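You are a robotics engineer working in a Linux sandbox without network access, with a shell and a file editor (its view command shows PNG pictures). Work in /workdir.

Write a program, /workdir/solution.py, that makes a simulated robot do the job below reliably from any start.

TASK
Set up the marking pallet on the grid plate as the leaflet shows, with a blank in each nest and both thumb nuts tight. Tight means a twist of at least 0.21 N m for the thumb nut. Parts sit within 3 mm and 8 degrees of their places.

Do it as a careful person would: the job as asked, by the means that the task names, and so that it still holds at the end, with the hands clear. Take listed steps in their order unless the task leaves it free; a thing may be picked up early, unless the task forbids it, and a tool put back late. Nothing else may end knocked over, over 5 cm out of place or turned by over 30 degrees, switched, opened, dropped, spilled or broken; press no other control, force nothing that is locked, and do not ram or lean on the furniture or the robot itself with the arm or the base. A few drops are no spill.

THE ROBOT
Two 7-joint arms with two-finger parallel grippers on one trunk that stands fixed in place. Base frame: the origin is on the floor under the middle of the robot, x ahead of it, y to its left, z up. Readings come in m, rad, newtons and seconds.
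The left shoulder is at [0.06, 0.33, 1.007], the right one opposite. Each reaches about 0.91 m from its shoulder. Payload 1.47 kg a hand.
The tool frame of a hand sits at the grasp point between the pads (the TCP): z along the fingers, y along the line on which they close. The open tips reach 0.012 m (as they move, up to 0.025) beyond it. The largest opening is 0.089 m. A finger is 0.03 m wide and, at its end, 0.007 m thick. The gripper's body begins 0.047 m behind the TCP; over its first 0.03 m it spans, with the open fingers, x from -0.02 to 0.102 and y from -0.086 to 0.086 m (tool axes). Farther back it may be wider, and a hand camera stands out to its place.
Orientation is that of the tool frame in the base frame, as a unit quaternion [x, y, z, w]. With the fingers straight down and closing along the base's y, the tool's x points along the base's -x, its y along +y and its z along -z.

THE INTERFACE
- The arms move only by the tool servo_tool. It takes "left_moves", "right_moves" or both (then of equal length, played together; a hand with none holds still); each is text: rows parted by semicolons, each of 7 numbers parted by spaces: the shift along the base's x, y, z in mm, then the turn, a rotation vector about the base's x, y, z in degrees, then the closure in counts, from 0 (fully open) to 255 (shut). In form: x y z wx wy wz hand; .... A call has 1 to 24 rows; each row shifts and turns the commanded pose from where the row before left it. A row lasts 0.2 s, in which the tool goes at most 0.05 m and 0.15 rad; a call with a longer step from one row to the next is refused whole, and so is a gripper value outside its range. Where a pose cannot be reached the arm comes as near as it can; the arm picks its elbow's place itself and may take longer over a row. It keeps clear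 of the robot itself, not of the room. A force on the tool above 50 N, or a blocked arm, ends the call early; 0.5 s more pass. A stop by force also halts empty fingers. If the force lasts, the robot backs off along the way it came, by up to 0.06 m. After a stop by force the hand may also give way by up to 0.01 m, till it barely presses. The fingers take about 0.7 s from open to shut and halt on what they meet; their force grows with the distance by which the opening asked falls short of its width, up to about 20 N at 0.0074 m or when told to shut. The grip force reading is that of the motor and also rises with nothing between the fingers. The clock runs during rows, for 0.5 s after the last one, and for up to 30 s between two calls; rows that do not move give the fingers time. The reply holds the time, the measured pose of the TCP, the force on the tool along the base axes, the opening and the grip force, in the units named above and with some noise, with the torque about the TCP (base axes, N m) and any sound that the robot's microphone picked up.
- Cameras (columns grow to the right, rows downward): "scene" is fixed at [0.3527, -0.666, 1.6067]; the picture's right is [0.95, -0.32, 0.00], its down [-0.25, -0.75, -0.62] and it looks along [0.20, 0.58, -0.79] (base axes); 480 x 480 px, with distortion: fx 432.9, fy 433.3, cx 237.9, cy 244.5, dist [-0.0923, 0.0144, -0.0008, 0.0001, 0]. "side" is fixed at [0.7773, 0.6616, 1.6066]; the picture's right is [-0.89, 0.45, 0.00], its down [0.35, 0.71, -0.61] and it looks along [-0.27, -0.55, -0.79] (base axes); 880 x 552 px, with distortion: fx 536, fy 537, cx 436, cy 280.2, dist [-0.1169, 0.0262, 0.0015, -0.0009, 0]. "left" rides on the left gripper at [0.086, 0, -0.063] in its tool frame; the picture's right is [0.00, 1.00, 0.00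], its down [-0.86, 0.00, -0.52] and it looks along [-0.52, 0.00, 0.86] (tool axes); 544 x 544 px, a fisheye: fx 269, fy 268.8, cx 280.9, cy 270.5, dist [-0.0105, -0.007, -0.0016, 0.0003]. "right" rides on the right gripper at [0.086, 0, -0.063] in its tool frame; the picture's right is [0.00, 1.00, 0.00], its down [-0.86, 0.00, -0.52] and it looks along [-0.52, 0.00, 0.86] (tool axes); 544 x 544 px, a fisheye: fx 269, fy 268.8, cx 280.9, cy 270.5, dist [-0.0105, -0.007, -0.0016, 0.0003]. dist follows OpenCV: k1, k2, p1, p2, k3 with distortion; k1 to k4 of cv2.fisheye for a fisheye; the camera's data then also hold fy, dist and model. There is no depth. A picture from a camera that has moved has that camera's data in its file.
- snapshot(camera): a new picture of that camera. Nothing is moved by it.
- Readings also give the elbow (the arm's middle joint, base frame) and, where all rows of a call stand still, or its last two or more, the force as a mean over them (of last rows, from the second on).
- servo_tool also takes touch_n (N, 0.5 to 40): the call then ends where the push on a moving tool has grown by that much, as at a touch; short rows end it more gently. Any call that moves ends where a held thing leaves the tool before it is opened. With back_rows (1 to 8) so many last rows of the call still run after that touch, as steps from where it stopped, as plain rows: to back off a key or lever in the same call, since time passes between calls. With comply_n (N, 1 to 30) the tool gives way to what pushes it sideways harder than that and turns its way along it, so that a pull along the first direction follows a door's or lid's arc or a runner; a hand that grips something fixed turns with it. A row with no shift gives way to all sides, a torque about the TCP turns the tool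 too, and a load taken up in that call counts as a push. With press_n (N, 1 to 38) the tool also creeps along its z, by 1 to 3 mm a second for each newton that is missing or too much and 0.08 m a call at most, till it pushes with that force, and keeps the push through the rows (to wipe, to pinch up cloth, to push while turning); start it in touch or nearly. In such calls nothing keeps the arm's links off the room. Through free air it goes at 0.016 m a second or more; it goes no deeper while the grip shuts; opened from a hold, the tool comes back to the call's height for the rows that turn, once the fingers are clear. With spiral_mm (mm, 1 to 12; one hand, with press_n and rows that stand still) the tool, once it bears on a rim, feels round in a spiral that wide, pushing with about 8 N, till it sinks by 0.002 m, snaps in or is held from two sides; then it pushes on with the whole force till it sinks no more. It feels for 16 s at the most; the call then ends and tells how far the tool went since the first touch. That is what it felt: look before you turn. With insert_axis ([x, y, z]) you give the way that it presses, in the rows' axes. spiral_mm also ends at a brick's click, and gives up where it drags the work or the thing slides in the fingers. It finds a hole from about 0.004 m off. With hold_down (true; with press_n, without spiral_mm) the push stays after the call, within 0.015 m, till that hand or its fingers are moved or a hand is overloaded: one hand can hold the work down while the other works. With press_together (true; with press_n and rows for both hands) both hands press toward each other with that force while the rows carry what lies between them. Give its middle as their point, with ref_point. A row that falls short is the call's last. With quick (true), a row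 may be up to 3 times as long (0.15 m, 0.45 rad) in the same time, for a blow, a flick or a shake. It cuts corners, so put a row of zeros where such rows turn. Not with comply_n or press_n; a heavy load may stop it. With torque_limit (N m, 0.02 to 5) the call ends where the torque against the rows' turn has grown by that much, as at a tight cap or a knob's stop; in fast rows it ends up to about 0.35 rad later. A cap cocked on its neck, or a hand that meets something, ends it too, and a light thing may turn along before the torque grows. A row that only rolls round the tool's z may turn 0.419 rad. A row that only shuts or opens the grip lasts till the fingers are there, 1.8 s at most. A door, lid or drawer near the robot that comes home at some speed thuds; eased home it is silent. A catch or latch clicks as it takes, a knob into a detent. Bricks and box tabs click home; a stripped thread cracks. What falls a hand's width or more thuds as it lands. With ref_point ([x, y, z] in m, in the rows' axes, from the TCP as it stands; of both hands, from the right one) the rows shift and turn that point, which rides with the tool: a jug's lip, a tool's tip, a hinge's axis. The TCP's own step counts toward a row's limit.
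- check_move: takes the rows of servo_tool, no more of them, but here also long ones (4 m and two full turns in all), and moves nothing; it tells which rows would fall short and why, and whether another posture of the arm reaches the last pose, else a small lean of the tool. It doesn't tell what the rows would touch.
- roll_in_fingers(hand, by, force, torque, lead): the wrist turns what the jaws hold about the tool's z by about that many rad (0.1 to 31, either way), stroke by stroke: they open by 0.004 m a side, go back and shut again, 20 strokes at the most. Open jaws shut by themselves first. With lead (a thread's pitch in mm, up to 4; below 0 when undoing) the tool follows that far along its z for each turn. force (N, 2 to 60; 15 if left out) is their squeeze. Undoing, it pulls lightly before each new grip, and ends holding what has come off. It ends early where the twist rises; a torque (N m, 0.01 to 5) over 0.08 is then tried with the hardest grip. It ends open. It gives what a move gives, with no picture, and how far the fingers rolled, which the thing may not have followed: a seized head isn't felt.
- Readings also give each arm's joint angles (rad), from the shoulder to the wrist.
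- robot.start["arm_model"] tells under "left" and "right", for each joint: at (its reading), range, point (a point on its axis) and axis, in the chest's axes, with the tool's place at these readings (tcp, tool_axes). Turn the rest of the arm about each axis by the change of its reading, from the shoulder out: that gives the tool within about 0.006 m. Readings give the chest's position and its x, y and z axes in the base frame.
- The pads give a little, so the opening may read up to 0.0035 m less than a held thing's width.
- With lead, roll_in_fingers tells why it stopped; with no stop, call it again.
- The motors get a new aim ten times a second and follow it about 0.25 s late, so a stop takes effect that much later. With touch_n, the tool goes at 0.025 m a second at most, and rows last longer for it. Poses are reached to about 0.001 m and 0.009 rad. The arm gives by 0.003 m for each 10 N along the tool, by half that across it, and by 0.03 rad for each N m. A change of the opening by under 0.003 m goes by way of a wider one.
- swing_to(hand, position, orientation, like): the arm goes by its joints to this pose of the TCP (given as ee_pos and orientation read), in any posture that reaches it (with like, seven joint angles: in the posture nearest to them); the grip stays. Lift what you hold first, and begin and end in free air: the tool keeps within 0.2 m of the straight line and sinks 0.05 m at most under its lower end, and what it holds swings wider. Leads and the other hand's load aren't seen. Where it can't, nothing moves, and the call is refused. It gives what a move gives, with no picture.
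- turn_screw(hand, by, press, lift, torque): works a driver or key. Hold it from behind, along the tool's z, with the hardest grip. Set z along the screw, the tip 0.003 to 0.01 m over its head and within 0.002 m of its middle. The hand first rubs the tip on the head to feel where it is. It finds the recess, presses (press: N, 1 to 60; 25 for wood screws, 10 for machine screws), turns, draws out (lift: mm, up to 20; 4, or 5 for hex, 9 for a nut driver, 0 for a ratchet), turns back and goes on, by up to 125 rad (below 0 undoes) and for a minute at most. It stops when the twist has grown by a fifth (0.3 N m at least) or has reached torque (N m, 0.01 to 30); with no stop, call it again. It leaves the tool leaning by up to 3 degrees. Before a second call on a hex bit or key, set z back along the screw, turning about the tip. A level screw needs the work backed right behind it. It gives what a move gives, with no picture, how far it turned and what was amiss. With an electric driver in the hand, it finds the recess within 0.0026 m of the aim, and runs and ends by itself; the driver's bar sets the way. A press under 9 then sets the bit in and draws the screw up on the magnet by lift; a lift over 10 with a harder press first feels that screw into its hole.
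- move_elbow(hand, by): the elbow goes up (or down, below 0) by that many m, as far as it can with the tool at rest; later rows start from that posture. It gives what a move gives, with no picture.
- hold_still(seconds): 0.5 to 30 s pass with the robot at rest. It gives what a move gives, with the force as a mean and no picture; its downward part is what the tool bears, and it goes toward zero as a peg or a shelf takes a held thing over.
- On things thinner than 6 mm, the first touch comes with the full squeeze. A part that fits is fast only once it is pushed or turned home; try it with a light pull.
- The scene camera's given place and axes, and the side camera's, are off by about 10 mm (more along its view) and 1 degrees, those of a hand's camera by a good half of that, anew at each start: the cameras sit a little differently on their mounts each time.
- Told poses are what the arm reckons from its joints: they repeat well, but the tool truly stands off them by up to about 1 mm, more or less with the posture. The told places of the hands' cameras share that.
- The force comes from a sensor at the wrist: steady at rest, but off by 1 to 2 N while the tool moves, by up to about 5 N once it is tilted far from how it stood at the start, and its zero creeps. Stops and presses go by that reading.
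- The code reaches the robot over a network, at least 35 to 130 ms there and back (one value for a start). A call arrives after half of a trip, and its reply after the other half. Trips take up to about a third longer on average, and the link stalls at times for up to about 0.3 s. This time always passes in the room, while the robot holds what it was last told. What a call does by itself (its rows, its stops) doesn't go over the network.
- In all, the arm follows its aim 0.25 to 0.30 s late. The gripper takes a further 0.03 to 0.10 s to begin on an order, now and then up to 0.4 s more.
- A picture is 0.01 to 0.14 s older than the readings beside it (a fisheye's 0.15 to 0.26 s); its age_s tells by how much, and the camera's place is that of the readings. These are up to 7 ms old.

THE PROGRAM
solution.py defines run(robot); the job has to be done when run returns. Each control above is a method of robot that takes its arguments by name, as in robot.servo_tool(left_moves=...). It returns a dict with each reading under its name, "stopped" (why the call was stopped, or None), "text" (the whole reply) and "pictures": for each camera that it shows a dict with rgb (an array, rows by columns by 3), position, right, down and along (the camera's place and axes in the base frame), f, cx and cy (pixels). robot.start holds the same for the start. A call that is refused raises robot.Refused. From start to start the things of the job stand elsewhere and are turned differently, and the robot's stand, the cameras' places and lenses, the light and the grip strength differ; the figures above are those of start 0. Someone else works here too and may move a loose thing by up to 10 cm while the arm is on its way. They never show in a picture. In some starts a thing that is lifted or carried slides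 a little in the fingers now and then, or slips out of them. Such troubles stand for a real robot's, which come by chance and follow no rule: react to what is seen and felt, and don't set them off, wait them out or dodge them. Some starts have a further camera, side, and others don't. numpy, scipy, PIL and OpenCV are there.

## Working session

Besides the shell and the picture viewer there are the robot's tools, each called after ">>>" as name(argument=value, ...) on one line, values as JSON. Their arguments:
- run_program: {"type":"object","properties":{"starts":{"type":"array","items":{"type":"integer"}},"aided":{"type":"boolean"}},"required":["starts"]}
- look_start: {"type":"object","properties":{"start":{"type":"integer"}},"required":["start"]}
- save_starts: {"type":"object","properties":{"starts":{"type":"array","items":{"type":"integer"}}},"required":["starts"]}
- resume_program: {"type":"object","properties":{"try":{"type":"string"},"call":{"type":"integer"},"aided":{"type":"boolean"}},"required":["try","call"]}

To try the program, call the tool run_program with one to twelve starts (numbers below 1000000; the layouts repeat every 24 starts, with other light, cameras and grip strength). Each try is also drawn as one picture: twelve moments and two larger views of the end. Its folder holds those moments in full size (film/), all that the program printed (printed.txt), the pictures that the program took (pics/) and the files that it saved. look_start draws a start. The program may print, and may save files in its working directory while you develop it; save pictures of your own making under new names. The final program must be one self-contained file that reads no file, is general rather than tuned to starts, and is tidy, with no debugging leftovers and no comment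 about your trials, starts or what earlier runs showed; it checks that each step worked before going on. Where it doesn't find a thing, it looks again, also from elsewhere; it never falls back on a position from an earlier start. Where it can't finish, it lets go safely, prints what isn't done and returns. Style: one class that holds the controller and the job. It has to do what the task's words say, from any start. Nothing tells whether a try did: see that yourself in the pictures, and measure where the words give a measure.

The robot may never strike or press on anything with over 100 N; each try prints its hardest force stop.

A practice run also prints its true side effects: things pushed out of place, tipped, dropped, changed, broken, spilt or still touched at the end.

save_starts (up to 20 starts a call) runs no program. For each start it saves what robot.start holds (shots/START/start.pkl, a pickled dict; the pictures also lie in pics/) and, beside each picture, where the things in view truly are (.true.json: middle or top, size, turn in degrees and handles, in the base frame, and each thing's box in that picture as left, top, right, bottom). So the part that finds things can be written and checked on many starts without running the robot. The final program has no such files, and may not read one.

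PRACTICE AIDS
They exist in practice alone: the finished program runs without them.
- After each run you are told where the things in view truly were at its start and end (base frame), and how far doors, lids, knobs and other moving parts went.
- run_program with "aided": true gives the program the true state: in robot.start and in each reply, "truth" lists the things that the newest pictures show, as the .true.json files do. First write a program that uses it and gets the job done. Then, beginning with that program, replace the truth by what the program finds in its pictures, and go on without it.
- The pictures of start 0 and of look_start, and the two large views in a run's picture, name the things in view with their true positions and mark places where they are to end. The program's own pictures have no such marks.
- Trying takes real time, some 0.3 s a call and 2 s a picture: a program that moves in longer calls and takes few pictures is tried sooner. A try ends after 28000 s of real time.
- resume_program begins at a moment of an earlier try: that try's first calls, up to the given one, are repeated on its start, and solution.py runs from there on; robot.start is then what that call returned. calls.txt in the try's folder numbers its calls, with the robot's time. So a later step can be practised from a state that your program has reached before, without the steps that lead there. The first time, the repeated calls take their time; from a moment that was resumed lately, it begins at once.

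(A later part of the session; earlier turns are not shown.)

```bash
cd /workdir; cat src/c_vision.py src/d_hand.py src/e_plate.py
```

```text
    # ------------------------------------------------------------------ pictures and outlines

    def make_view(self, hand, picture):
        """A hand camera's picture together with the tool's pose at that moment."""
        tool = pose(self.now[hand + "_ee_pos"])
        axes = np.column_stack([picture[name] for name in ("right", "down", "along")])
        tool[:3, :3] = Rotation.from_matrix(axes @ CAMERA_MOUNT[:3, :3].T).as_matrix()
        image = pack(cv2.GaussianBlur(picture["rgb"] / np.float32(64), (0, 0), 0.6))
        return Record(hand=hand, tool=tool, image=image, tints=None, grain=None, opening=self.now[hand + "_opening"],
                      focal=np.array([picture["f"], picture["fy"]]), dist=picture["dist"],
                      centre=np.array([picture["cx"], picture["cy"]]))

    def camera(self, view):
        return view.tool @ self.mount[view.hand]

    def project(self, view, points):
        """The pixels of points of the base frame in a fisheye view."""
        seen = apply(inverse(self.camera(view)), points)
        radius = np.hypot(seen[..., 0], seen[..., 1]) + 1e-9
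        angle = np.arctan2(radius, seen[..., 2])
        bent = angle * np.polyval([*view.dist[::-1], 1.0], np.minimum(angle, 1.3) ** 2)
        return seen[..., :2] * (bent / radius)[..., None] * view.focal + view.centre

    @staticmethod
    def sample(image, pixels):
        count = pixels.size // 2
        rows = np.zeros((count // 256 + 1, 256, 2), np.float32)
        rows.reshape(-1, 2)[:count] = pixels.reshape(-1, 2)
        values = cv2.remap(image, rows, None, cv2.INTER_LINEAR).reshape(-1, *image.shape[2:])
        return unpack(values[:count]).reshape(pixels.shape[:-1] + image.shape[2:])

    def in_frame(self, view, points):
        pixels = self.project(view, points)
        inside = (pixels > 8).all(-1) & (pixels < np.array(view.image.shape[1::-1]) - 9).all(-1)
        return inside & (norm(pixels - view.centre) < IMAGE_CIRCLE)

    @staticmethod
    def hidden(eye, points, body, margin=0.0):
        """Which of the points a convex body hides from the eye, all in the body's frame."""
        normals, offsets = body.planes[:, :3], body.planes[:, 3]
        at_eye = normals @ eye + offsets - margin * np.hypot(normals[:, 0], normals[:, 1])
        rays = points - eye
        rate = rays @ normals.T
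        crossing = -at_eye / np.where(np.abs(rate) < 1e-12, 1e-12, rate)
        enter = np.where(rate <= -1e-12, crossing, 0.0).max(1)
        leave = np.where(rate > -1e-12, crossing, np.inf).min(1)
        return enter < np.minimum(leave, 1 - 1.5 * MM / norm(rays))

    def visible(self, view, points, others=()):
        """Which of the points are in the picture, not behind the hand or one of the others."""
        eye = self.camera(view)[:3, 3]
        seen = self.in_frame(view, points)
        rays = (points - eye) / norm(points - eye)[:, None]
        blockers = [(view.tool, self.hand_shape(view.opening).solids)]
        for place, bodies in blockers + [(part.pose, KINDS[part.kind].solids) for part in others]:
            back = inverse(place)
            for body in bodies:
                toward = apply(place, body.middle) - eye
                near = seen & (np.abs(rays @ toward) ** 2 > toward @ toward - (body.radius + 3 * MM) ** 2)
                if near.any():
                    seen[near] = ~self.hidden(apply(back, eye), apply(back, points[near]), body, 1.2 * MM)
        return seen

    def outline(self, view, name, place, others=(), spacing=2.0):
        """Visible points on a part's silhouette and marks, with their tangents, in its frame."""
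        shape = KINDS[name]
        to_camera = inverse(self.camera(view)) @ place
        eye = inverse(to_camera)[:3, 3]
        toward = np.linalg.svd([shape.middle - eye])[2][::-1]
        toward[2] *= np.sign(toward[2] @ (shape.middle - eye))
        loops = []
        for body in shape.solids:
            rays = (body.corners - eye) @ toward.T
            flat = (rays[:, :2] / np.maximum(rays[:, 2:], MM)).astype(np.float32)
            loops.append(body.corners[cv2.convexHull(flat, returnPoints=False)[:, 0]])
        loops += [mark for mark in shape.marks if eye[2] > mark[0, 2] + 0.2 * norm(eye)]
        points, tangents, numbers = [], [], []
        for number, corners in enumerate(loops):
            closed = np.vstack([corners, corners[:1]])
            run = np.concatenate([[0], np.cumsum(norm(np.diff(apply(to_camera, closed) / norm(closed - eye)[:, None], axis=0)))])
            count = max(8, int(run[-1] * view.focal[0] / spacing))
            stations = (np.arange(count) + 0.5) * run[-1] / count
            on_loop = np.column_stack([np.interp(stations, run, closed[:, axis]) for axis in range(3)])
            along = np.roll(on_loop, -1, 0) - np.roll(on_loop, 1, 0)
            points.append(on_loop)
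            tangents.append(along / norm(along)[:, None])
            numbers.append(np.full(count, number))
        points, tangents, numbers = np.vstack(points), np.vstack(tangents), np.concatenate(numbers)
        seen = self.visible(view, apply(place, points), others)
        for number, body in enumerate(shape.solids):
            seen &= (numbers == number) | ~self.hidden(eye, points, body)
        return Record(view=view, points=points[seen], tangents=tangents[seen], loops=numbers[seen], share=seen.mean())

    def outlines(self, view, name, place, others, riders):
        """The outlines of a part and of the parts seated on it, all in the frame of the first."""
        members = [Record(kind=name, pose=place)] + [Record(kind=rider.kind, pose=place @ rider.seat) for rider in riders]
        for member in members:
            line = self.outline(view, member.kind, member.pose, [*others, *(m for m in members if m is not member)])
            seat = inverse(place) @ member.pose
            line.points, line.tangents = apply(seat, line.points), line.tangents @ seat[:3, :3].T
            if len(line.points) > 7:
                yield line

    def across(self, line, place):
        """An outline's pixels and the directions across it in the picture."""
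        pixels = self.project(line.view, apply(place, line.points))
        ahead = self.project(line.view, apply(place, line.points + 1e-4 * line.tangents)) - pixels
        return pixels, ahead[:, ::-1] * (1, -1) / (norm(ahead)[:, None] + 1e-12)

    def contrast(self, line, pixels, normals, offsets):
        """The relative contrast across an outline at these offsets, evened out along it."""
        profiles = self.sample(line.view.image, pixels[:, None] + offsets[:, None] * normals[:, None])
        joined = (norm(np.diff(pixels, axis=0)) < 5) & (np.diff(line.loops) == 0)
        for _ in range(3):
            flow = np.diff(profiles, axis=0) * joined[:, None, None] / 3
            profiles[:-1] += flow
            profiles[1:] -= flow
        slope = norm(np.gradient(profiles, offsets, axis=1)) / np.sqrt(3)
        return slope / (profiles.mean((1, 2))[:, None] + 0.19)

    def find_edges(self, line, place, reach):
        """For each point of an outline: the likeliest edge's pixel, its direction and weight."""
        pixels, normals = self.across(line, place)
        offsets = np.arange(-np.ceil(reach) - 1.5, np.ceil(reach) + 1.6, 0.5)
        strength = self.contrast(line, pixels, normals, offsets)
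        inner = strength[:, 1:-1]
        peaks = (inner >= strength[:, :-2]) & (inner > strength[:, 2:])
        merit = peaks * np.sqrt(inner) * np.exp(-0.5 * (offsets[1:-1] / reach) ** 2)
        rows, best = np.arange(len(pixels)), merit.argmax(1) + 1
        before, peak, after = (strength[rows, best + step] for step in (-1, 0, 1))
        shift = offsets[best] + 0.25 * np.clip((before - after) / np.minimum(before - 2 * peak + after, -1e-9), -1, 1)
        weight = (merit.max(1) > 0) * peak ** 2 / (peak ** 2 + FAINT_EDGE ** 2)
        return pixels + shift[:, None] * normals, normals, weight, shift

    def fit(self, views, name, place, spread, others=(), reaches=NEAR_REACH, axes=np.eye(3), pivot=(0, 0, 0), riders=()):
        """Move a part's pose until its outlines lie on the edges in the views."""
        spread = np.array(spread, float)
        free = np.flatnonzero(spread)
        frame = pose(apply(place, pivot))
        frame[:3, :3] = axes
        start = inverse(frame) @ place

        def moved(change):
            return frame @ pose(change[:3], turn=change[3:]) @ start

        change, support, count, information = np.zeros(6), 0.0, 0, np.eye(len(free))
        for reach in reaches:
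            lines = [line for view in views for line in self.outlines(view, name, moved(change), others, riders)]
            if not lines:
                break
            edges = [self.find_edges(line, moved(change), reach) for line in lines]
            weight = np.concatenate([edge[2] for edge in edges])

            def misfit(change):
                trial = moved(change)
                return np.concatenate([((self.project(line.view, apply(trial, line.points)) - edge[0]) * edge[1]).sum(1)
                                       for line, edge in zip(lines, edges)])

            error = misfit(change)
            slopes = np.column_stack([(misfit(change + 1e-6 * np.eye(6)[i]) - error) / 1e-6 for i in free]) * spread[free]
            step = np.zeros(len(free))
            for _ in range(6):
                trust = weight / (1 + ((error + slopes @ step) / (0.35 * reach)) ** 2) ** 2 / EDGE_NOISE ** 2
                information = slopes.T @ (trust[:, None] * slopes) + np.eye(len(free))
                step = -np.linalg.solve(information, slopes.T @ (trust * error) + change[free] / spread[free])
            change[free] += step * spread[free]
            support, count = np.mean(weight * np.exp(-0.5 * ((error + slopes @ step) / 0.8) ** 2)), len(error)
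        doubt = np.zeros(6)
        doubt[free] = np.sqrt(np.diag(np.linalg.inv(information))) * spread[free]
        return Record(pose=moved(change), change=change, doubt=doubt, support=support, count=count)

    # ------------------------------------------------------------------ the hand's own shape

    @staticmethod
    def tip_length(opening):
        """How far the finger tips reach beyond the TCP; the fingers swing on 55 mm links."""
        return np.sqrt(0.055 ** 2 - (opening / 2 - 0.009) ** 2) - 0.030

    def hand_shape(self, opening):
        """The hand in the tool frame: what its camera can see of it, and points all over it."""
        width = round(opening / MM)
        if width not in self.hand_shapes:
            half, tip = width / 2, self.tip_length(width * MM) / MM
            fingers, knuckles = [], []
            for side in (-1, 1):
                fingers += [box(31, 7, tip - 16, tip, (0, side * (half + 3.5))),
                            box(31, 11.5, tip - 42, tip - 14.5, (0, side * (half + 5.75)))]
                knuckles += [solid(rectangle(32, 15, tip - 38, (0, side * (half + 7.5))),
                                   rectangle(34, 44, tip - 76, (0, side * (half + 22))),
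                                   rectangle(30, 48, -85, (0, side * 24)))]
            body = solid(rectangle(48, 98, -45), rectangle(76, 92, -150))
            rest = [box(90, 90, -250, -150), box(30, 34, -116, -75, (-46, 0)), box(42, 32, -100, -56, (93, 0))]
            points = [skin(part, 4 * MM) for part in fingers] + [skin(part, 8 * MM) for part in knuckles]
            points += [skin(part, 14 * MM) for part in [body] + rest]
            self.hand_shapes[width] = Record(solids=fingers + knuckles + [body], points=np.vstack(points),
                                             tips=np.vstack([part.corners for part in fingers[::2]]))
        return self.hand_shapes[width]

    # ------------------------------------------------------------------ the plate and the cameras

    def spot_plate(self, view):
        """The bare plate's pose from the grid of dark holes in one view, or None."""
        eye, ticks = self.camera(view)[:3, 3], np.arange(-0.4, 0.4, MM)
        x, y = np.meshgrid(eye[0] + ticks, eye[1] + ticks)
        grey = self.sample(view.image, self.project(view, np.dstack([x, y, np.full(x.shape, PLATE_TOP)]))).mean(2)
        around = cv2.morphologyEx(grey, cv2.MORPH_CLOSE, cv2.getStructuringElement(cv2.MORPH_ELLIPSE, (19, 19)))
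        _, _, sizes, middles = cv2.connectedComponentsWithStats((grey < 0.6 * around).astype(np.uint8))
        round_spots = (sizes[:, 4] > 30) & (sizes[:, 2:4].max(1) < 18) & (sizes[:, 4] > 0.5 * sizes[:, 2:4].max(1) ** 2)
        holes = (middles[round_spots] * MM + ticks[0]) @ (1, 1j)
        grid = MM * np.array(HOLES) @ (1, 1j)
        best, best_count = None, FEWEST_HOLES - 1
        for first, second in np.argwhere(np.triu(np.abs(np.abs(holes[:, None] - holes) - 0.077) < 0.015)):
            unit = (holes[second] - holes[first]) / 0.075
            local = (holes - holes[first]) / unit
            local = local[np.hypot(wrap(local.real, 0.025), wrap(local.imag, 0.04)) < 3.5 * MM]
            if len(local) > best_count:
                counts = (np.abs(local[:, None] + grid[:, None, None] - grid).min(2) < 3.5 * MM).sum(1)
                if counts.max() > best_count:
                    best, best_count = (holes[first] - grid[counts.argmax()] * unit, unit), counts.max()
        if best is None:
            return None
        middle, unit = best
        guess = pose(eye + np.array([middle.real, middle.imag, PLATE_TOP - eye[2]]) / abs(unit), np.angle(unit))
        fits = [self.fit([view], "plate", guess @ pose((0.025 * columns, 0, 0)), [0.01] * 3 + [0.03] * 3, reaches=WIDE_REACH)
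                for columns in ((0,) if best_count > 28 else (-1, 0, 1))]
        best = max(fits, key=lambda fit: fit.support)
        return best if best.support > 0.6 else None

    def calibrate(self, sightings):
        """Correct the cameras' mounts so that all sightings agree on one level plate."""
        corners = rectangle(250, 80, 0)

        def poses(values):
            mounts = {hand: CAMERA_MOUNT @ pose(values[6 * i:6 * i + 3], turn=values[6 * i + 3:6 * i + 6])
                      for i, hand in enumerate(HANDS)}
            return mounts, pose(values[12:15], values[15])

        def misfit(values):
            mounts, plate = poses(values)
            errors = [values[:12] / np.tile([0.006, 0.006, 0.012] + [0.015] * 3, 2), (values[14:15] - PLATE_TOP) / (0.3 * MM)]
            for view, in_camera in sightings:
                seen = view.tool @ mounts[view.hand] @ in_camera
                half_turns = np.round((yaw_of(seen) - yaw_of(plate)) / np.pi)
                error = apply(seen, corners) - apply(plate @ pose(yaw=np.pi * half_turns), corners)
                error /= 0.4 * MM * max(1.0, norm(in_camera[:3, 3]) / 0.18) ** 2
                errors += [error.mean(0), (error - error.mean(0)).ravel()]
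            return np.concatenate(errors)

        view, in_camera = min(sightings, key=lambda sighting: norm(sighting[1][:3, 3]))
        first = self.camera(view) @ in_camera
        result = least_squares(misfit, [0] * 12 + [*first[:3, 3], yaw_of(first)], x_scale=MM, loss="cauchy", f_scale=3)
        self.mount, plate = poses(result.x)
        return plate

    def stripe_evidence(self, views, plate):
        """Above 0 if the yellow stripe is on the plate's front, below 0 if it is on its back."""
        evidence = 0.0
        for sign in (1, -1):
            points = apply(plate, [(x, -0.0635 * sign, -0.008) for x in np.linspace(-0.05, 0.05, 21)])
            for view in views:
                seen = self.visible(view, points, [Record(kind="plate", pose=plate)])
                if seen.sum() > 5:
                    pixels = self.project(view, points[seen])
                    height = norm(self.project(view, points[seen] + 0.008 * UP) - pixels).mean()
                    yellow = np.median(self.sample(self.tints(view), pixels) @ (0, 0.5, 1))
                    evidence += sign * np.clip(height - 1.5, 0, 4) * np.clip((yellow - 0.3) / 0.25, -1, 1)
        return evidence
```

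```bash
cd /workdir; cat src/f_search.py src/g_room.py
```

```text
    # ------------------------------------------------------------------ finding things

    def tints(self, view):
        """The view's brightness, red over green and green over blue, as logarithms against the bench."""
        if view.tints is None:
            logs = np.log(unpack(view.image) + 0.0625) @ np.float32([[1 / 3, 1, 0], [1 / 3, -1, 1], [1 / 3, 0, -1]])
            spots = np.mgrid[0.3:0.9:0.015, -0.55:0.55:0.015, BENCH:1:1].reshape(3, -1).T
            spots = spots[self.visible(view, spots)]
            colours = self.sample(logs, self.project(view, spots))
            weights = norm(spots - self.camera(view)[:3, 3]) ** -1.0
            alike = np.exp(-norm((colours[::11, None] - colours) / (0.2, 0.04, 0.04)) ** 2) * weights
            commonest = alike[alike.sum(1).argmax()]
            view.tints = pack(logs - np.float32(commonest @ colours / commonest.sum()))
        return view.tints

    def grain(self, view):
        """Per pixel: how plainly an edge runs there, and the cosine and sine of twice its normal."""
        if view.grain is None:
            down, right = np.gradient(unpack(self.tints(view)) * np.float32([1, 0.5, 0.5]), axis=(0, 1))
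            tensor = np.stack([right ** 2 + down ** 2, right ** 2 - down ** 2, 2 * right * down], 2).sum(3)
            tensor = cv2.GaussianBlur(tensor, (0, 0), 0.8)
            view.grain = pack(tensor / (tensor[..., :1] + FAINT_EDGE ** 2))
        return view.grain

    @staticmethod
    def has_colour(tints, colour):
        low, high = np.transpose(colour)
        return ((tints > low) & (tints < high)).all(-1).astype(np.float32)

    def blank_out(self, view):
        """Wipe the edges of everything known from a view's grain, so that they can't pass for something else."""
        known, things = np.zeros(view.image.shape[:2], np.uint8), self.things(self.leaflet)
        for thing in things:
            points = [self.outline(view, thing.kind, thing.pose).points]
            for body in KINDS[thing.kind].solids:
                lid = body.corners[body.corners[:, 2] > body.corners[:, 2].max() - 1e-6]
                points.append(np.linspace(lid, np.roll(lid, 1, 0), 1200 // len(lid) ** 2 * 4).reshape(-1, 3))
            points = apply(thing.pose, np.vstack(points))
            columns, rows = self.project(view, points[self.visible(view, points, things)]).round().astype(int).T
            known[rows, columns] = 1
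        self.grain(view)[self.widened(known, 3) > 0] = 0

    def seeds(self, views, name, area, levels, others):
        """Places on a height map where all views show something like this kind of part, best first."""
        shape = KINDS[name]
        cell = min(4 * MM, shape.radius / 2)
        grid = np.mgrid[area[0]:area[1]:cell, area[2]:area[3]:cell]
        spots = grid.reshape(2, -1).T
        points = np.column_stack([spots, levels[self.cells(spots)]])
        total, weights = np.zeros(len(points)), np.full(len(points), 1e-3)
        for view in views:
            appeal = self.has_colour(unpack(self.tints(view)), shape.colour)
            if name == "pin":
                grain = cv2.GaussianBlur(unpack(self.grain(view)), (0, 0), 3)
                appeal = cv2.erode(appeal, np.ones((5, 5))) * (grain[..., 0] - norm(grain[..., 1:]))
                appeal *= np.clip(1 - cv2.GaussianBlur(grain[..., 0], (0, 0), 12), 0, 1)
            distance = norm(points - self.camera(view)[:3, 3])
            seen = distance < FARTHEST_LOOK
            seen[seen] = self.visible(view, points[seen], others)
            total[seen] += self.sample(cv2.blur(appeal, (3, 3)), self.project(view, points[seen])) / distance[seen] ** 2
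            weights[seen] += 1 / distance[seen] ** 2
        appeal, size = (total / weights).reshape(grid[0].shape), max(0.5 * shape.radius, 4 * MM) / cell
        appeal = ndimage.gaussian_filter(appeal, size) - 0.7 * ndimage.gaussian_filter(appeal, 3 * size)
        peaks = np.flatnonzero((appeal == ndimage.maximum_filter(appeal, int(2 * size) + 3)) & (appeal > 0.02))
        return points[peaks[np.argsort(-appeal.flat[peaks])]]

    def best_views(self, views, point, others, count=3):
        """The nearest views that show a place well."""
        probes = point + 0.012 * np.array([(0, 0, 0), (1, 1, 0), (1, -1, 0), (-1, 1, 0), (-1, -1, 0)])
        distances = [norm(point - self.camera(view)[:3, 3]) / (self.visible(view, probes, others).mean() ** 2 + 1e-6)
                     for view in views]
        limit = min(FARTHEST_LOOK, 2 * min(distances))
        return [views[index] for index in np.argsort(distances)[:count] if distances[index] < limit]

    def likeness(self, views, name, place, others=(), shifts=np.zeros((1, 3)), spacing=2.0):
        """From 0 to 1, how well the views show the part at a pose, for each of some shifts of it."""
        shape, total, count = KINDS[name], np.zeros(len(shifts)), 10.0
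        for view in views:
            line = self.outline(view, name, place, others, spacing)
            if len(line.points) < 6:
                continue
            pixels, normals = self.across(line, place)
            middle = apply(place, shape.middle)
            inward = normals * np.sign(((self.project(view, middle) - pixels) * normals).sum(1))[:, None]
            pixels = pixels + (self.project(view, middle + shifts) - self.project(view, middle))[:, None]
            double = np.column_stack([normals[:, 0] ** 2 - normals[:, 1] ** 2, 2 * normals.prod(1)])
            merit = (self.sample(self.grain(view), pixels)[..., 1:] * double).sum(2)
            rim = line.loops == line.loops[0]
            inside, outside = (self.has_colour(self.sample(self.tints(view), (pixels + step * inward)[:, rim]), shape.colour)
                               for step in (2.0, -4.0))
            if name == "pin":
                outside = self.sample(self.grain(view), (pixels - 6 * inward)[:, rim])[..., 0]
            colour = np.clip(inside.mean(1) / 0.6, 0, 1) * (1 - 0.7 * outside.mean(1))
            total += merit.sum(1) * (0.2 + 0.8 * colour)
            count += len(line.points) / np.sqrt(line.share)
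        return total / count

    @staticmethod
    def resting(name, attitude, spot, yaw):
        """The pose of a part that lies on the bench in some attitude with its middle over a spot."""
        turned = pose(yaw=yaw) @ attitude
        middle = apply(turned, KINDS[name].middle)
        return pose([*(spot[:2] - middle[:2]), BENCH - apply(turned, KINDS[name].corners)[:, 2].min()]) @ turned

    def refine(self, views, name, place, others, reaches=NEAR_REACH, tumbled=False):
        """Fit a part that rests on something level, or a tumbled one that doesn't, and judge the result."""
        shape = KINDS[name]
        turns = 0.06 if shape.period or abs(place[2, 2]) < 0.99 else 0
        spread = [4 * MM, 4 * MM, 2 * MM, 0.1, 0.1, 0.1] if tumbled else [4 * MM, 4 * MM, 0, 0, 0, turns]
        place = self.fit(views, name, place, spread, others, reaches, pivot=shape.middle).pose
        merit = self.likeness(views, name, place, others)[0] * (0.9 if tumbled else 1)
        return Record(kind=name, pose=place, merit=merit, tumbled=tumbled)

    def guesses(self, name, seed, ground):
        """How a part may rest near a seed: poses, their shifts and whether it leans.

        Without a height map of the ground it stands upright on the bench.
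        """
        shape, fallen = KINDS[name], ground is not None
        span = max(0.02, 0.5 * shape.radius) if fallen else max(0.012, 0.4 * shape.radius)
        step = max(1.5 * MM, span / 12)
        shifts = np.mgrid[-span:span:step, -span:span:step, 0:1].reshape(3, -1).T
        ways = [(attitude, False) for attitude in shape.attitudes[:None if fallen else 1]]
        if fallen and np.ptp(ground[self.cells(seed + shifts * (1 + shape.radius / span))]) > 3 * MM:
            ways += [(attitude, True) for attitude in shape.leans]
        for attitude, tumbled in ways:
            symmetric = shape.two_sided and not tumbled
            period = shape.period if abs(attitude[2, 2]) > 0.999 else np.pi if symmetric else 2 * np.pi
            for yaw in np.arange(0, period + 1e-6, min(0.2, 0.006 / shape.radius) * (1 + tumbled)):
                place, rests = self.resting(name, attitude, seed, yaw), shifts
                if fallen:
                    points = apply(place, shape.skin)
                    rests = shifts + UP * (ground[self.cells(points + shifts[:, None])] - points[:, 2]).max(1)[:, None]
                yield place, rests, tumbled

    def search(self, views, name, others, area=WORK_AREA, fallen=False, tries=8):
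        """Everything that looks like this kind of part in an area, best first; if fallen, however it lies."""
        shape, found, top = KINDS[name], [], self.height_map(others)
        level = 0.027 if name == "pin" and not fallen else min(0.7 * shape.height, 1.4 * shape.radius, 0.016)
        if fallen:
            ground = cv2.erode(top, np.ones((4, 4)))
            seeds = self.seeds(views, name, area, cv2.morphologyEx(top, cv2.MORPH_OPEN, np.ones((15, 15))) + level, others)
        else:
            ground, seeds = None, self.seeds(views, name, area, np.full(MAP_SIZE, BENCH + level), others)
            seeds = seeds[top[self.cells(seeds)] < BENCH + 3 * MM]
        for seed in seeds[:tries]:
            near = [part for part in others if self.apart(part, seed) < 0.1 + shape.radius]
            chosen, ranked = self.best_views(views, seed, near), []
            for place, shifts, tumbled in self.guesses(name, seed, ground):
                merits = self.likeness(chosen[:2], name, place, near, shifts, 4.0)
                ranked.append((merits.max(), pose(shifts[merits.argmax()]) @ place, tumbled))
            ranked.sort(key=lambda guess: -guess[0])
            best = [guess for guess in ranked if not guess[2]][:3] + [guess for guess in ranked if guess[2]][:4]
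            parts = [self.refine(chosen, name, place, near, tumbled=tumbled) for merit, place, tumbled in best if merit > 0.08]
            found += sorted(parts, key=lambda part: -part.merit)[:1]
        found.sort(key=lambda part: -part.merit)
        return [part for index, part in enumerate(found)
                if all(self.apart(rival, apply(part.pose, shape.middle)) > 2 * MM for rival in found[:index])]

    def find_parts(self, views):
        """List all the parts of the job; those that the views don't show get no pose."""
        for name in SEARCH_ORDER:
            count, found = sum(step[0] == name for step in STEPS), []
            for fallen in (False,) if name == "pin" else (False, True):
                if len(found) < count:
                    tries = 80 if name == "pin" else 4 + 4 * count
                    guesses = self.search(views, name, self.things() + found, fallen=fallen, tries=tries)
                    self.note(name, fallen, [round(float(part.merit), 2) for part in guesses[:count + 1]])  # dev
                    found += [guess for guess in guesses if guess.merit > KINDS[name].merit][:count - len(found)]
            for guess in found + [Record(pose=None, tumbled=False)] * (count - len(found)):
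                self.parts.append(Record(kind=name, pose=guess.pose, tumbled=guess.tumbled, trail=[], seated=False,
                                         staged=False, regripped=False))

    @staticmethod
    def apart(part, point):
        """Roughly how far a point is from a part's surface."""
        local = apply(inverse(part.pose), point)
        return min((body.planes[:, :3] @ local + body.planes[:, 3]).max() for body in KINDS[part.kind].solids)

    def find_leaflet(self, views):
        """The leaning board with the leaflet, by its bright lower edge and sides."""
        slope = np.array([np.cos(57 * DEG), 0, np.sin(57 * DEG)])
        border = [(0.008 * slope + (0, y, 0), slope) for y in np.linspace(-0.2, 0.2, 14)]
        border += [(up * slope + (0, side * 0.21, 0), (0, -side, 0)) for side in (-1, 1) for up in np.linspace(0.02, 0.2, 7)]
        places = np.mgrid[0.55:1.05:0.005, -0.3:0.4:0.005, BENCH:1:1].reshape(3, -1).T
        merit = np.zeros(len(places))
        for view in views:
            bright = np.clip(unpack(self.tints(view)) @ np.float32([1, 2, 2]), 0, 0.4)
            for edge, inward in np.array(border):
                inside, outside = (self.sample(bright, self.project(view, places + edge + step * inward))
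                                   for step in (0.006, -0.012))
                merit += (inside - outside) * self.visible(view, places + edge)
        return Record(kind="leaflet", pose=pose(places[merit.argmax()]))


    # ------------------------------------------------------------------ what stands where

    def things(self, *without):
        """Everything whose place is known."""
        return [thing for thing in [self.plate, self.leaflet] + self.parts
                if thing is not None and thing.pose is not None and not any(thing is other for other in without)]

    @staticmethod
    def cells(points):
        """The cells of the height maps under some points."""
        index = np.clip((points[..., :2] - MAP_CORNER) / MM + 0.5, 0, np.array(MAP_SIZE) - 1).astype(int)
        return index[..., 0], index[..., 1]

    def height_map(self, things):
        top = np.full(MAP_SIZE, BENCH, np.float32)
        for thing in things:
            for body in KINDS[thing.kind].solids:
                rows, columns = self.cells(apply(thing.pose, body.corners))
                patch = np.s_[rows.min():rows.max() + 1, columns.min():columns.max() + 1]
                spots = np.moveaxis(np.mgrid[patch], 0, -1) * MM + MAP_CORNER
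                planes = body.planes @ inverse(thing.pose)
                rise = np.where(np.abs(planes[:, 2]) < 1e-6, 1e-6, planes[:, 2])
                levels = -(spots @ planes[:, :2].T + planes[:, 3]) / rise
                upper, lower = levels[..., rise > 0].min(-1), levels[..., rise < 0].max(-1)
                top[patch] = np.maximum(top[patch], np.where(upper >= lower, upper, BENCH))
        return top

    @staticmethod
    def widened(top, millimetres):
        return cv2.dilate(top, cv2.getStructuringElement(cv2.MORPH_ELLIPSE, (2 * millimetres + 1,) * 2))

    def room(self, part=None):
        """Height maps with ever wider margins round all but this part, each with a cost for going under it."""
        top = self.height_map(self.things(part))
        layers = [(self.widened(top, aside) + above, cost) for aside, above, cost in MARGINS]
        return layers + [(self.widened(self.height_map([self.leaflet]), 15), 3.0), (self.clutter, 3.0),
                         (self.widened(self.clutter, 6), 0.5)]

    def crowding(self, room, points):
        """The cost of each set of points, by the margins that it enters."""
        cells = self.cells(points)
        return sum(np.where((points[..., 2] < top[cells]).any(-1), cost, 0.0) for top, cost in room)

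    def sort_pixels(self, view):
        """Per pixel: whether it shows plain bench, and whether it shows something known."""
        plain = self.has_colour(unpack(self.tints(view)), BENCH_COLOUR)
        plain *= cv2.blur(unpack(self.grain(view))[..., 0], (3, 3)) < 0.6
        known = np.zeros(plain.shape, np.uint8)
        for thing in self.things():
            for body in KINDS[thing.kind].solids:
                corners = body.corners[::1 + len(body.corners) // 24]
                points = apply(thing.pose, np.linspace(corners[:, None], corners[None], 5).reshape(-1, 3))
                pixels = self.project(view, points[self.in_frame(view, points)])
                if len(pixels):
                    cv2.fillConvexPoly(known, cv2.convexHull(pixels.astype(np.int32)), 1)
        return pack(np.dstack([plain, self.widened(known, 7)]))

    def map_clutter(self, views):
        """How high unknown things may stand: up to the lowest level at which the views show none."""
        things = self.things()
        self.bench = ConvexHull(np.vstack([apply(thing.pose, KINDS[thing.kind].corners)[:, :2]
                                           for thing in things if thing is not self.leaflet]))
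        top, sorted_pixels = np.full(len(MAP_SPOTS), BENCH, np.float32), [self.sort_pixels(view) for view in views]
        bare = self.widened(self.height_map(things), 4)[self.cells(MAP_SPOTS)] < BENCH + MM
        unknown = np.flatnonzero(bare & (MAP_SPOTS[:, 0] > self.bench.min_bound[0] - 0.015))
        for level, next_level in zip(CLUTTER_LEVELS, CLUTTER_LEVELS[1:]):
            points = np.column_stack([MAP_SPOTS[unknown], np.full(len(unknown), BENCH + level)])
            free, explained, strange = np.zeros((3, len(points)), bool)
            for view, pixels in zip(views, sorted_pixels):
                seen = ~free & (norm(points - self.camera(view)[:3, 3]) < FARTHEST_LOOK)
                seen[seen] = self.visible(view, points[seen], things)
                plain, known = self.sample(pixels, self.project(view, points[seen])).T > 0.9
                free[seen] |= plain
                explained[seen] |= known
                strange[seen] |= ~known
            unknown = unknown[~free & (strange | ~explained)]
            top[unknown] = BENCH + next_level
        top = cv2.morphologyEx(top.reshape(MAP_SIZE[0] // 4, -1), cv2.MORPH_OPEN, np.ones((3, 3)))
        self.clutter = top.repeat(4, 0).repeat(4, 1)

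    def free_spots(self, part, near):
        """Some well spaced places on the bare bench, with a cost for being far, cramped or hard to reach."""
        bare = np.maximum(self.height_map(self.things(part)), self.clutter)[::4, ::4] < BENCH + MM
        inside = -(MAP_SPOTS @ self.bench.equations[:, :2].T + self.bench.equations[:, 2]).max(1)
        space = np.minimum(4 * MM * ndimage.distance_transform_edt(bare).ravel(), inside + 0.02) - KINDS[part.kind].radius
        distance = norm(MAP_SPOTS - self.shoulder[self.finisher(part)][:2])
        costs = (2 * norm(MAP_SPOTS - near[:2]) + 30 * np.maximum(0.06 - space, 0)
                 + 20 * np.maximum(np.abs(distance - 0.5) - 0.13, 0) + np.where(space > 0.01, 0, np.inf))
        chosen = []
        while len(chosen) < 10 and np.isfinite(costs.min()):
            chosen.append((MAP_SPOTS[costs.argmin()], costs.min()))
            costs[norm(MAP_SPOTS - chosen[-1][0]) < 0.06] = np.inf
        return chosen

    def finisher(self, part):
        """The hand that is nearer to a part's seat."""
        seat = apply(self.plate.pose, part.seat[:3, 3])
        return min(HANDS, key=lambda hand: norm(seat - self.shoulder[hand]))
```

```bash
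cd /workdir; cat src/g_s_plan.py src/h_motion.py
```

```text
    # ------------------------------------------------------------------ choosing grips

    def outward(self, hand, position):
        """The direction from the hand's shoulder to a place."""
        offset = np.asarray(position)[..., :2] - self.shoulder[hand][:2]
        return np.arctan2(offset[..., 1], offset[..., 0])

    def stretch(self, hand, tool):
        """How far from the shoulder the wrist has to be for a pose of the tool."""
        fingers = tool[..., :3, 2]
        offset = tool[..., :3, 3] - WRIST_BACK * fingers - self.shoulder[hand]
        along = (offset * fingers).sum(-1)
        return np.hypot(along, norm(offset - along[..., None] * fingers) - WRIST_ASIDE)

    def stance(self, hand, tool):
        """A tool pose as distance, bearing and height from the shoulder, twist and tilt."""
        bearing = self.outward(hand, tool[..., :3, 3])
        return np.array([norm(tool[..., :2, 3] - self.shoulder[hand][:2]), bearing, tool[..., 2, 3],
                         wrap(heading(tool) - bearing), np.arctan2(tool[..., 2, 0], -tool[..., 2, 2])])

    def from_stance(self, hand, stance):
        distance, bearing, height, twist, tilt = stance
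        position = self.shoulder[hand][:2] + distance * np.array([np.cos(bearing), np.sin(bearing)])
        return tool_pose([*position, height], bearing + twist, tilt)

    def effort(self, hand, tools, steepest=66):
        """How awkward poses of the tool are for the arm; infinite where it can't take them."""
        twist, tilt = self.stance(hand, tools)[3:]
        stretch = self.stretch(hand, tools)
        wrist = norm(tools[..., :2, 3] - WRIST_BACK * tools[..., :2, 2] - self.shoulder[hand][:2])
        cost = (np.abs(tilt) + 0.5 * (tilt / (30 * DEG)) ** 2 + 0.5 * (twist / (120 * DEG)) ** 4
                + (np.maximum(stretch - 0.59, 0) / 0.04) ** 2 + (np.maximum(0.32 - wrist, 0) / 0.08) ** 2)
        possible = ((np.abs(tools[..., 2, 1]) < 0.15) & (tilt > -38 * DEG) & (np.abs(tilt) < steepest * DEG)
                    & (np.abs(twist) < 160 * DEG) & (stretch < STRETCH) & (wrist > 0.17))
        for refused in self.refused[hand]:
            possible &= norm(tools[..., :3, :].reshape(*tools.shape[:-2], 12) * NEARNESS - refused[:3].ravel() * NEARNESS) > 1
        return np.where(possible, cost, np.inf)

    @staticmethod
    def likenesses(name):
        """The poses in which a part looks the same, relative to one of them."""
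        shape = KINDS[name]
        turns = [pose(yaw=yaw) for yaw in np.arange(0, 2 * np.pi - 1e-6, shape.period or 15 * DEG)]
        flips = [np.eye(4), pose(UP * shape.height, turn=(np.pi, 0, 0))][:1 + shape.two_sided]
        return np.array([turn @ flip for flip in flips for turn in turns])

    def levelled(self, name, place):
        """The pose nearest to this one in which the jaws can close on a part level."""
        shape = KINDS[name]
        ways = [(alike, (alike @ pose(yaw=grip[0] * DEG))[:3, 0], grip[2] > 0)
                for alike in place @ self.likenesses(name) for grip in shape.grips]
        place, jaws, _ = min(ways, key=lambda way: abs(way[1][2]) - 0.25 * way[2])
        middle = apply(place, shape.middle)
        return pose(middle, turn=np.cross(UP, jaws) * np.arcsin(jaws[2]) / norm(jaws[:2])) @ pose(-middle) @ place

    def grips(self, part):
        """The ways to hold a part as it lies: its pose in the tool frame, the width and a cost."""
        shape, found = KINDS[part.kind], []
        middle, heights = apply(part.pose, shape.middle), apply(part.pose, shape.corners)[:, 2]
        lowest, least_depth = (3 * MM, 4 * MM) if np.ptp(heights) > 0.012 else (1.7 * MM, 1.4 * MM)
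        for direction, width, half, low, high in shape.grips:
            frame = part.pose @ pose(yaw=direction * DEG)
            if abs(frame[2, 0]) > 0.2:
                continue
            face = apply(frame, MM * np.mgrid[0:1, -half:half + 0.1:max(half / 20, 1), low:high + 0.1].reshape(3, -1).T)
            tip = self.tip_length(width * MM)
            unsteady = 4.0 if shape.period and not half else 0.0
            for side, tilt in product((90, -90), TILTS):
                tool = tool_pose((0, 0, 0), np.arctan2(frame[1, 0], frame[0, 0]) + side * DEG, tilt * DEG)
                level = np.cross(UP, tool[:3, 1])
                offsets = (np.abs((face - middle) @ level).max() * 0.6 + 0.010) * np.linspace(-1, 1, 7 if lowest > 2 * MM else 25)
                for rise, offset in product(np.arange(lowest, np.ptp(heights) - 0.004, 0.002), offsets):
                    end = np.array([*(middle + offset * level)[:2], heights.min() + rise + 0.0155 * abs(tool[2, 0])])
                    local = (face - end) @ tool[:3, :3]
                    depth = np.minimum(0.0145 - np.abs(local[:, 0]), np.minimum(-local[:, 2], 0.036 + local[:, 2]))
                    if depth.max() < least_depth:
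                        continue
                    held = face[depth > 0]
                    spread, lever = norm(held.std(0)), norm((held.mean(0) - middle)[:2])
                    if spread > least_depth / 2:
                        tool[:3, 3] = end - tip * tool[:3, 2]
                        cost = 3 * MM / spread + 2 * MM / depth.max() + (lever / 0.025) ** 2 + unsteady
                        cost += abs(offset) * (100 if part.kind == "nut" else 5)
                        found.append((inverse(tool) @ part.pose, width * MM, cost))
        if not found:
            raise LookupError("it lies so that the jaws can't take it")
        return Record(**dict(zip(("held", "width", "cost"), map(np.array, zip(*found)))))

    def rough_costs(self, hand, grips, end, room):
        """For each grip and each of an end's poses: the arm's effort, and that with the finger tips' cost added."""
        efforts, costs = np.zeros((2, len(grips.held), len(end.poses)))
        for width in np.unique(grips.width):
            tips, alike = self.hand_shape(width + 4 * MM).tips, np.flatnonzero(grips.width == width)
            for batch in np.array_split(alike, len(alike) * len(end.poses) // 15000 + 1):
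                tools = end.poses @ inverse(grips.held[batch])[:, None]
                effort = end.costs + self.effort(hand, tools, end.steepest)
                possible = np.isfinite(effort)
                tools, extra = tools[possible], np.zeros_like(effort)
                extra[possible] = np.max([self.effort(hand, shift @ tools, end.steepest) for shift in end.shifts], 0)
                extra[possible] += sum(np.minimum(self.effort(hand, wish @ tools), 3) / 2 for wish in end.wishes)
                efforts[batch] = np.where(possible, end.costs + extra, np.inf)
                extra[possible] = self.crowding(room, tips @ tools[:, :3, :3].transpose(0, 2, 1) + tools[:, None, :3, 3])
                costs[batch] = efforts[batch] + extra
        return efforts, costs

    def choose(self, hand, grips, ends, room):
        """The cheapest grip, with one of the part's poses and a gap for the fingers at each end of a move."""
        (efforts, costs), gaps = zip(*(self.rough_costs(hand, grips, end, room) for end in ends)), {}
        totals = grips.cost + sum(cost.min(1) for cost in costs)
        while np.isfinite(totals.min()) and len(gaps) < 6000:
            grip = totals.argmin()
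            picks = [(end, grip, cost[grip].argmin()) for end, cost in enumerate(costs)]
            tools = [ends[end].poses[way] @ inverse(grips.held[grip]) for end, _, way in picks]
            if all(pick in gaps for pick in picks):
                return Record(hand=hand, held=grips.held[grip], width=grips.width[grip], cost=totals[grip],
                              ends=[Record(tool=tools[end], pose=ends[end].poses[way], gap=gaps[end, grip, way])
                                    for end, _, way in picks])
            for end, _, way in (pick for pick in picks if pick not in gaps):
                shut, *opened = (self.crowding(room + ends[end].itself * (gap > 0),
                                               apply(tools[end], self.hand_shape(grips.width[grip] + gap).points))
                                 for gap in (0, *ends[end].gaps))
                opened = np.maximum(opened, shut) + 0.4 * np.arange(len(opened))
                gaps[end, grip, way] = ends[end].gaps[opened.argmin()]
                costs[end][grip, way] = efforts[end][grip, way] + opened.min()
            totals[grip] = grips.cost[grip] + sum(cost[grip].min() for cost in costs)
        return None

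    def end(self, part, poses, costs=0.0, gaps=RELEASE_GAPS, itself=(), steepest=66):
        """One end of a move: a part's possible poses there, their costs and what the hand needs round them.

        The arm must be able to make the shifts from there and had better be able to make the wishes.
        """
        return Record(poses=np.reshape(poses, (-1, 4, 4)), costs=np.array(costs), gaps=gaps, itself=list(itself),
                      steepest=steepest, shifts=[np.eye(4), pose(UP * self.hover(part))], wishes=[])

    def pick_end(self, part, skews=(0,)):
        """The poses in which to take a part; with a skew, the closing fingers swing it round on the bench."""
        poses, costs = [], []
        for skew, pivot, turn in product(skews, (0, -0.03, 0.03), self.likenesses(part.kind)):
            if skew or not pivot:
                poses.append(part.pose @ pose((0, pivot, 0), skew * DEG) @ pose((0, -pivot, 0)) @ turn)
                costs.append(abs(skew) / 15)
        return self.end(part, poses, costs, (0.036,) if any(skews) else PICK_GAPS, [(self.height_map([part]) + MM, np.inf)])

    def seat_end(self, part, steepest=66):
        """The poses of a part in its seat; for a nut, the hand must also be able to turn there."""
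        seat = self.plate.pose @ part.seat
        end = self.end(part, seat @ self.likenesses(part.kind), steepest=steepest)
        if part.kind == "nut":
            end.shifts += [seat @ pose(yaw=swing) @ inverse(seat) for swing in (-0.5, -1.0)]
            end.wishes += [seat @ pose(yaw=swing) @ inverse(seat) for swing in (-2.0, -3.0)]
        return end

    def bench_end(self, part, near, attitudes):
        """Places to set a part down in between; one that can't topple may be let go just above the bench."""
        poses, costs, shape = [], [], KINDS[part.kind]
        flips = [turn for turn in self.likenesses(part.kind) if turn[0, 0] > 0.999]
        for (spot, cost), attitude, flip in product(self.free_spots(part, near), attitudes, flips):
            away = spot - self.shoulder[self.finisher(part)][:2]
            lifts = (0,) if attitude[2, 2] > 0.9 and shape.radius < 0.6 * shape.height else (0, 0.005, 0.01)
            for yaw, lift in product(np.arange(0, 2 * np.pi, 30 * DEG), lifts):
                poses.append(pose(UP * lift) @ self.resting(part.kind, attitude @ flip, spot, yaw))
                costs.append(cost + 400 * lift + poses[-1][:2, 2] @ away / norm(away))
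        return self.end(part, poses, costs)

    @staticmethod
    def hover(part):
        """How far above its place a part is looked at, before it is picked up and before it is put in."""
        return max(0.045, part.travel + 0.015)

    def plan(self, part):
        """The best next move for a part: straight to its seat, or else by way of the bench."""
        grips, room, best = self.grips(part), self.room(part), Record(cost=np.inf)
        upright, lying = KINDS[part.kind].attitudes[:1], KINDS[part.kind].attitudes[1:2]
        # Each option: a surcharge, the skews in picking, and the attitudes on the bench or the steepest tilt at the seat.
        options = [(20 if part.staged else 2.5, (0,), upright, None)]
        if abs(part.pose[2, 2]) > 0.9 and not part.tumbled:
            options.append((0, (0,), None, 5 if part.kind == "nut" else 37))
        if not part.tumbled:
            options.append((1 if part.staged and abs(part.pose[2, 2]) > 0.9 else 12, (0,), None, 66))
        if "nest" in part.kind:
            options.append((30, SKEWS, upright, None))
        if lying:
            options.append((40, (0,), lying, None))
        for surcharge, skews, stage, steepest in sorted(options, key=lambda option: option[0]):
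            if best.cost < surcharge + 2.5:
                break
            end = self.bench_end(part, part.pose[:3, 3], stage) if stage else self.seat_end(part, steepest)
            ends = [self.pick_end(part, skews), end]
            for move in filter(None, [self.choose(hand, grips, ends, room) for hand in HANDS if len(end.poses)]):
                move.stage, move.cost = stage, move.cost + surcharge + 0.3 * (move.hand != self.busy)
                best = min(best, move, key=lambda move: move.cost)
        if np.isinf(best.cost):
            raise LookupError("no arm can grip it")
        return best

    # ------------------------------------------------------------------ moving

    def call(self, control, **arguments):
        """Use a control, keep its readings and notice when the load has left the fingers."""
        reply = getattr(self.robot, control)(**arguments)
        if "left_ee_pos" in reply:
            self.now = reply
            load = self.load
            if load and reply[load.hand + "_opening"] < load.width - GRIP_TOLERANCE:
                self.load = None
                self.lose(load.part, (self.tool(load.hand) @ load.held)[:3, 3], load.origin)
                raise RuntimeError("it slipped out of the fingers")
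        return reply

    def tool(self, hand):
        return pose(self.now[hand + "_ee_pos"], turn=Rotation.from_quat(self.now[hand + "_orientation"]).as_rotvec())

    def upward_force(self, hand):
        return self.now.get(hand + "_mean force", self.now[hand + "_wrist_force"])[2]

    def snapshot(self, hand):
        return self.make_view(hand, self.call("snapshot", camera=hand)["pictures"][hand])

    def rows(self, hand, path, step, turn, start=None):
        """The rows that lead the tool through some poses in steps no longer than these."""
        rows, last = [], self.tool(hand) if start is None else start
        for goal in path:
            shift = goal[:3, 3] - last[:3, 3]
            rotation = Rotation.from_matrix(goal[:3, :3] @ last[:3, :3].T).as_rotvec()
            count = int(np.ceil(max(norm(shift) / step, norm(rotation) / turn, 1)))
            rows += [np.r_[shift / MM, rotation / DEG] / count] * count
            last = goal
        return rows

    def send(self, control, hand, rows, **options):
        text = "; ".join(" ".join(f"{value:.3f}" for value in row) + f" {self.closure[hand]}" for row in rows)
        return self.call(control, **{hand + "_moves": text}, **options)

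    def follow(self, hand, path, step=0.045, turn=0.145, still=0, start=None, **options):
        """Lead the tool through some poses and rest for some rows; gives the reason if it was stopped."""
        rows = self.rows(hand, path, step, turn, start) + [np.zeros(6)] * still
        for first in range(0, len(rows), MOST_ROWS):
            stopped = self.send("servo_tool", hand, rows[first:first + MOST_ROWS], **options)["stopped"]
            if stopped:
                return stopped
        return None

    def set_opening(self, hand, opening):
        """Choose the opening that the next rows ask for."""
        self.closure[hand] = int(np.clip(round(255 * (1 - opening / FULL_OPENING)), 0, 255))

    def move_fingers(self, hand, opening):
        self.set_opening(hand, opening)
        self.follow(hand, [], still=2)
        return self.now[hand + "_opening"]

    def rise(self, hand, height):
        self.follow(hand, [pose(UP * height) @ self.tool(hand)], step=0.016, still=1)

    def route(self, hand, goal):
        """The lowest way round the shoulder on which the hand and its load pass over everything."""
        opening = max(self.now[hand + "_opening"], FULL_OPENING * (1 - self.closure[hand] / 255))
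        points = self.hand_shape(opening).points
        if self.load and self.load.hand == hand:
            bodies = KINDS[self.load.part.kind].solids
            points = np.vstack([points] + [apply(self.load.held, skin(body, 8 * MM)) for body in bodies])
        top = self.widened(np.maximum(self.height_map(self.things()), self.clutter), TRAVEL_ASIDE) + TRAVEL_ABOVE
        start = self.tool(hand)
        first, last = self.stance(hand, start), self.stance(hand, goal)
        change, routes = last - first, []
        for inward in (0, 0.05, 0.1, 0.16):
            length = norm(goal[:3, 3] - start[:3, 3]) + 2.5 * inward
            shares = np.linspace(0, 1, int(max(length / 0.034, np.hypot(change[1] + change[3], change[4]) / 0.135)) + 2)
            stances = first + shares[:, None] * change
            stances[:, 0] -= inward * np.sin(np.pi * shares)
            swept = np.array([apply(self.from_stance(hand, stance), points) for stance in stances])
            lifts = np.maximum((top[self.cells(swept)] - swept[..., 2]).max(1), 0)
            apart = np.abs(np.arange(len(lifts)) - np.arange(len(lifts))[:, None])
            lifts = (lifts - 0.02 * np.maximum(apart - 1, 0)).max(1)
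            stances[:, 2] += lifts
            for stance in stances:
                stance[0] -= 1.1 * max(0.0, self.stretch(hand, self.from_stance(hand, stance)) - STRETCH)
            routes.append((lifts.max() + 0.4 * inward, stances))
        stances = min(routes, key=lambda route: route[0])[1]
        return [self.from_stance(hand, stance) for stance in stances] + [goal]

    def reachable(self, hand, path, beyond):
        stops = path[::-1][::len(path) // (MOST_ROWS - 4) + 1][::-1] + list(beyond)
        verdict = self.send("check_move", hand, self.rows(hand, stops, 4.0, np.pi))["text"]
        if "fall short" in verdict: self.note("  check:", verdict)  # dev
        return "fall short" not in verdict

    def travel(self, hand, goal, beyond=()):
        """Take the hand to a pose from which it can go on to those beyond; the other hand waits aside."""
        if self.busy not in (None, hand):
            self.park(self.busy)
        self.busy = hand
        path = self.route(hand, goal)
        if not self.reachable(hand, path, beyond):
            self.unwind(hand)
            path = self.route(hand, goal)
            if not self.reachable(hand, path, beyond):
                self.refused[hand].append(goal)
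                raise RuntimeError("the arm can't get there")
        stopped = self.follow(hand, path, still=2)
        if stopped or norm(self.tool(hand)[:3, 3] - goal[:3, 3]) > 5 * MM:
            self.refused[hand].append(goal)
            raise RuntimeError(f"the arm fell short ({stopped})")

    def unwind(self, hand):
        """Bring the arm into its plain posture, high over the bench."""
        goal = self.from_stance(hand, (0.42, 0.0, 1.02, 0.0, 0.0))
        stance = self.stance(hand, self.tool(hand))
        stance[0], stance[2] = min(stance[0], 0.55), max(stance[2], 0.98)
        self.follow(hand, self.route(hand, self.from_stance(hand, stance)), still=1)
        self.call("swing_to", hand=hand, position=list(goal[:3, 3]), like=PLAIN_POSTURE,
                  orientation=list(Rotation.from_matrix(goal[:3, :3]).as_quat()))

    def park(self, hand):
        self.busy = None
        place = (PARKING[0], SIDE[hand] * PARKING[1], PARKING[2])
        self.travel(hand, tool_pose(place, self.outward(hand, place), 0.0))
        self.busy = None

    def vantage(self, hand, point, twist=0, tilt=0, height=0.1):
        """A cost and a pose, near this twist and tilt in degrees, from which the hand's camera sees a point."""
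        room, points, options = self.room(), self.hand_shape(FULL_OPENING).points, []
        for turn, lean, extra in product(range(-120, 121, 20), (0, 15, 30, 45), (0, 0.04, 0.08)):
            tool = tool_pose((0, 0, 0), self.outward(hand, point) + turn * DEG, lean * DEG)
            eye, sight = apply(tool, CAMERA_MOUNT[:3, 3]), tool[:3, :3] @ LINE_OF_SIGHT
            tool[:3, 3] = point - eye + sight * (height + extra + eye[2]) / sight[2]
            cost = 0.5 * self.effort(hand, tool) + ((turn - twist) / 35) ** 2 + ((lean - tilt) / 15) ** 2 + 20 * extra
            if np.isfinite(cost):
                options.append((cost + 3 * self.crowding(room, apply(tool, points) - 0.015 * UP), tool))
        return min(options, key=lambda option: option[0], default=(np.inf, None))

    def look_at(self, point, twist=0, tilt=0, height=0.1, hands=HANDS):
        """A list of at most one view of a point, taken by the hand that has it easier."""
        options = {hand: self.vantage(hand, np.array(point), twist, tilt, height) for hand in hands}
        hand = min(hands, key=lambda hand: options[hand][0] + 1.5 * (hand != self.busy))
        if not np.isfinite(options[hand][0]):
            return []
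        self.set_opening(hand, FULL_OPENING)
        return self.look_from(hand, options[hand][1])

    def look_from(self, hand, tool):
        """A list of at most one view from a pose of the tool, or from as near to it as the arm gets."""
        try:
            self.travel(hand, tool)
        except RuntimeError as trouble:
            if norm((self.tool(hand) - tool)[:3, 3]) > 0.08:
                print(f"A view was left out: {trouble}.")
                return []
        return [self.snapshot(hand)]
```

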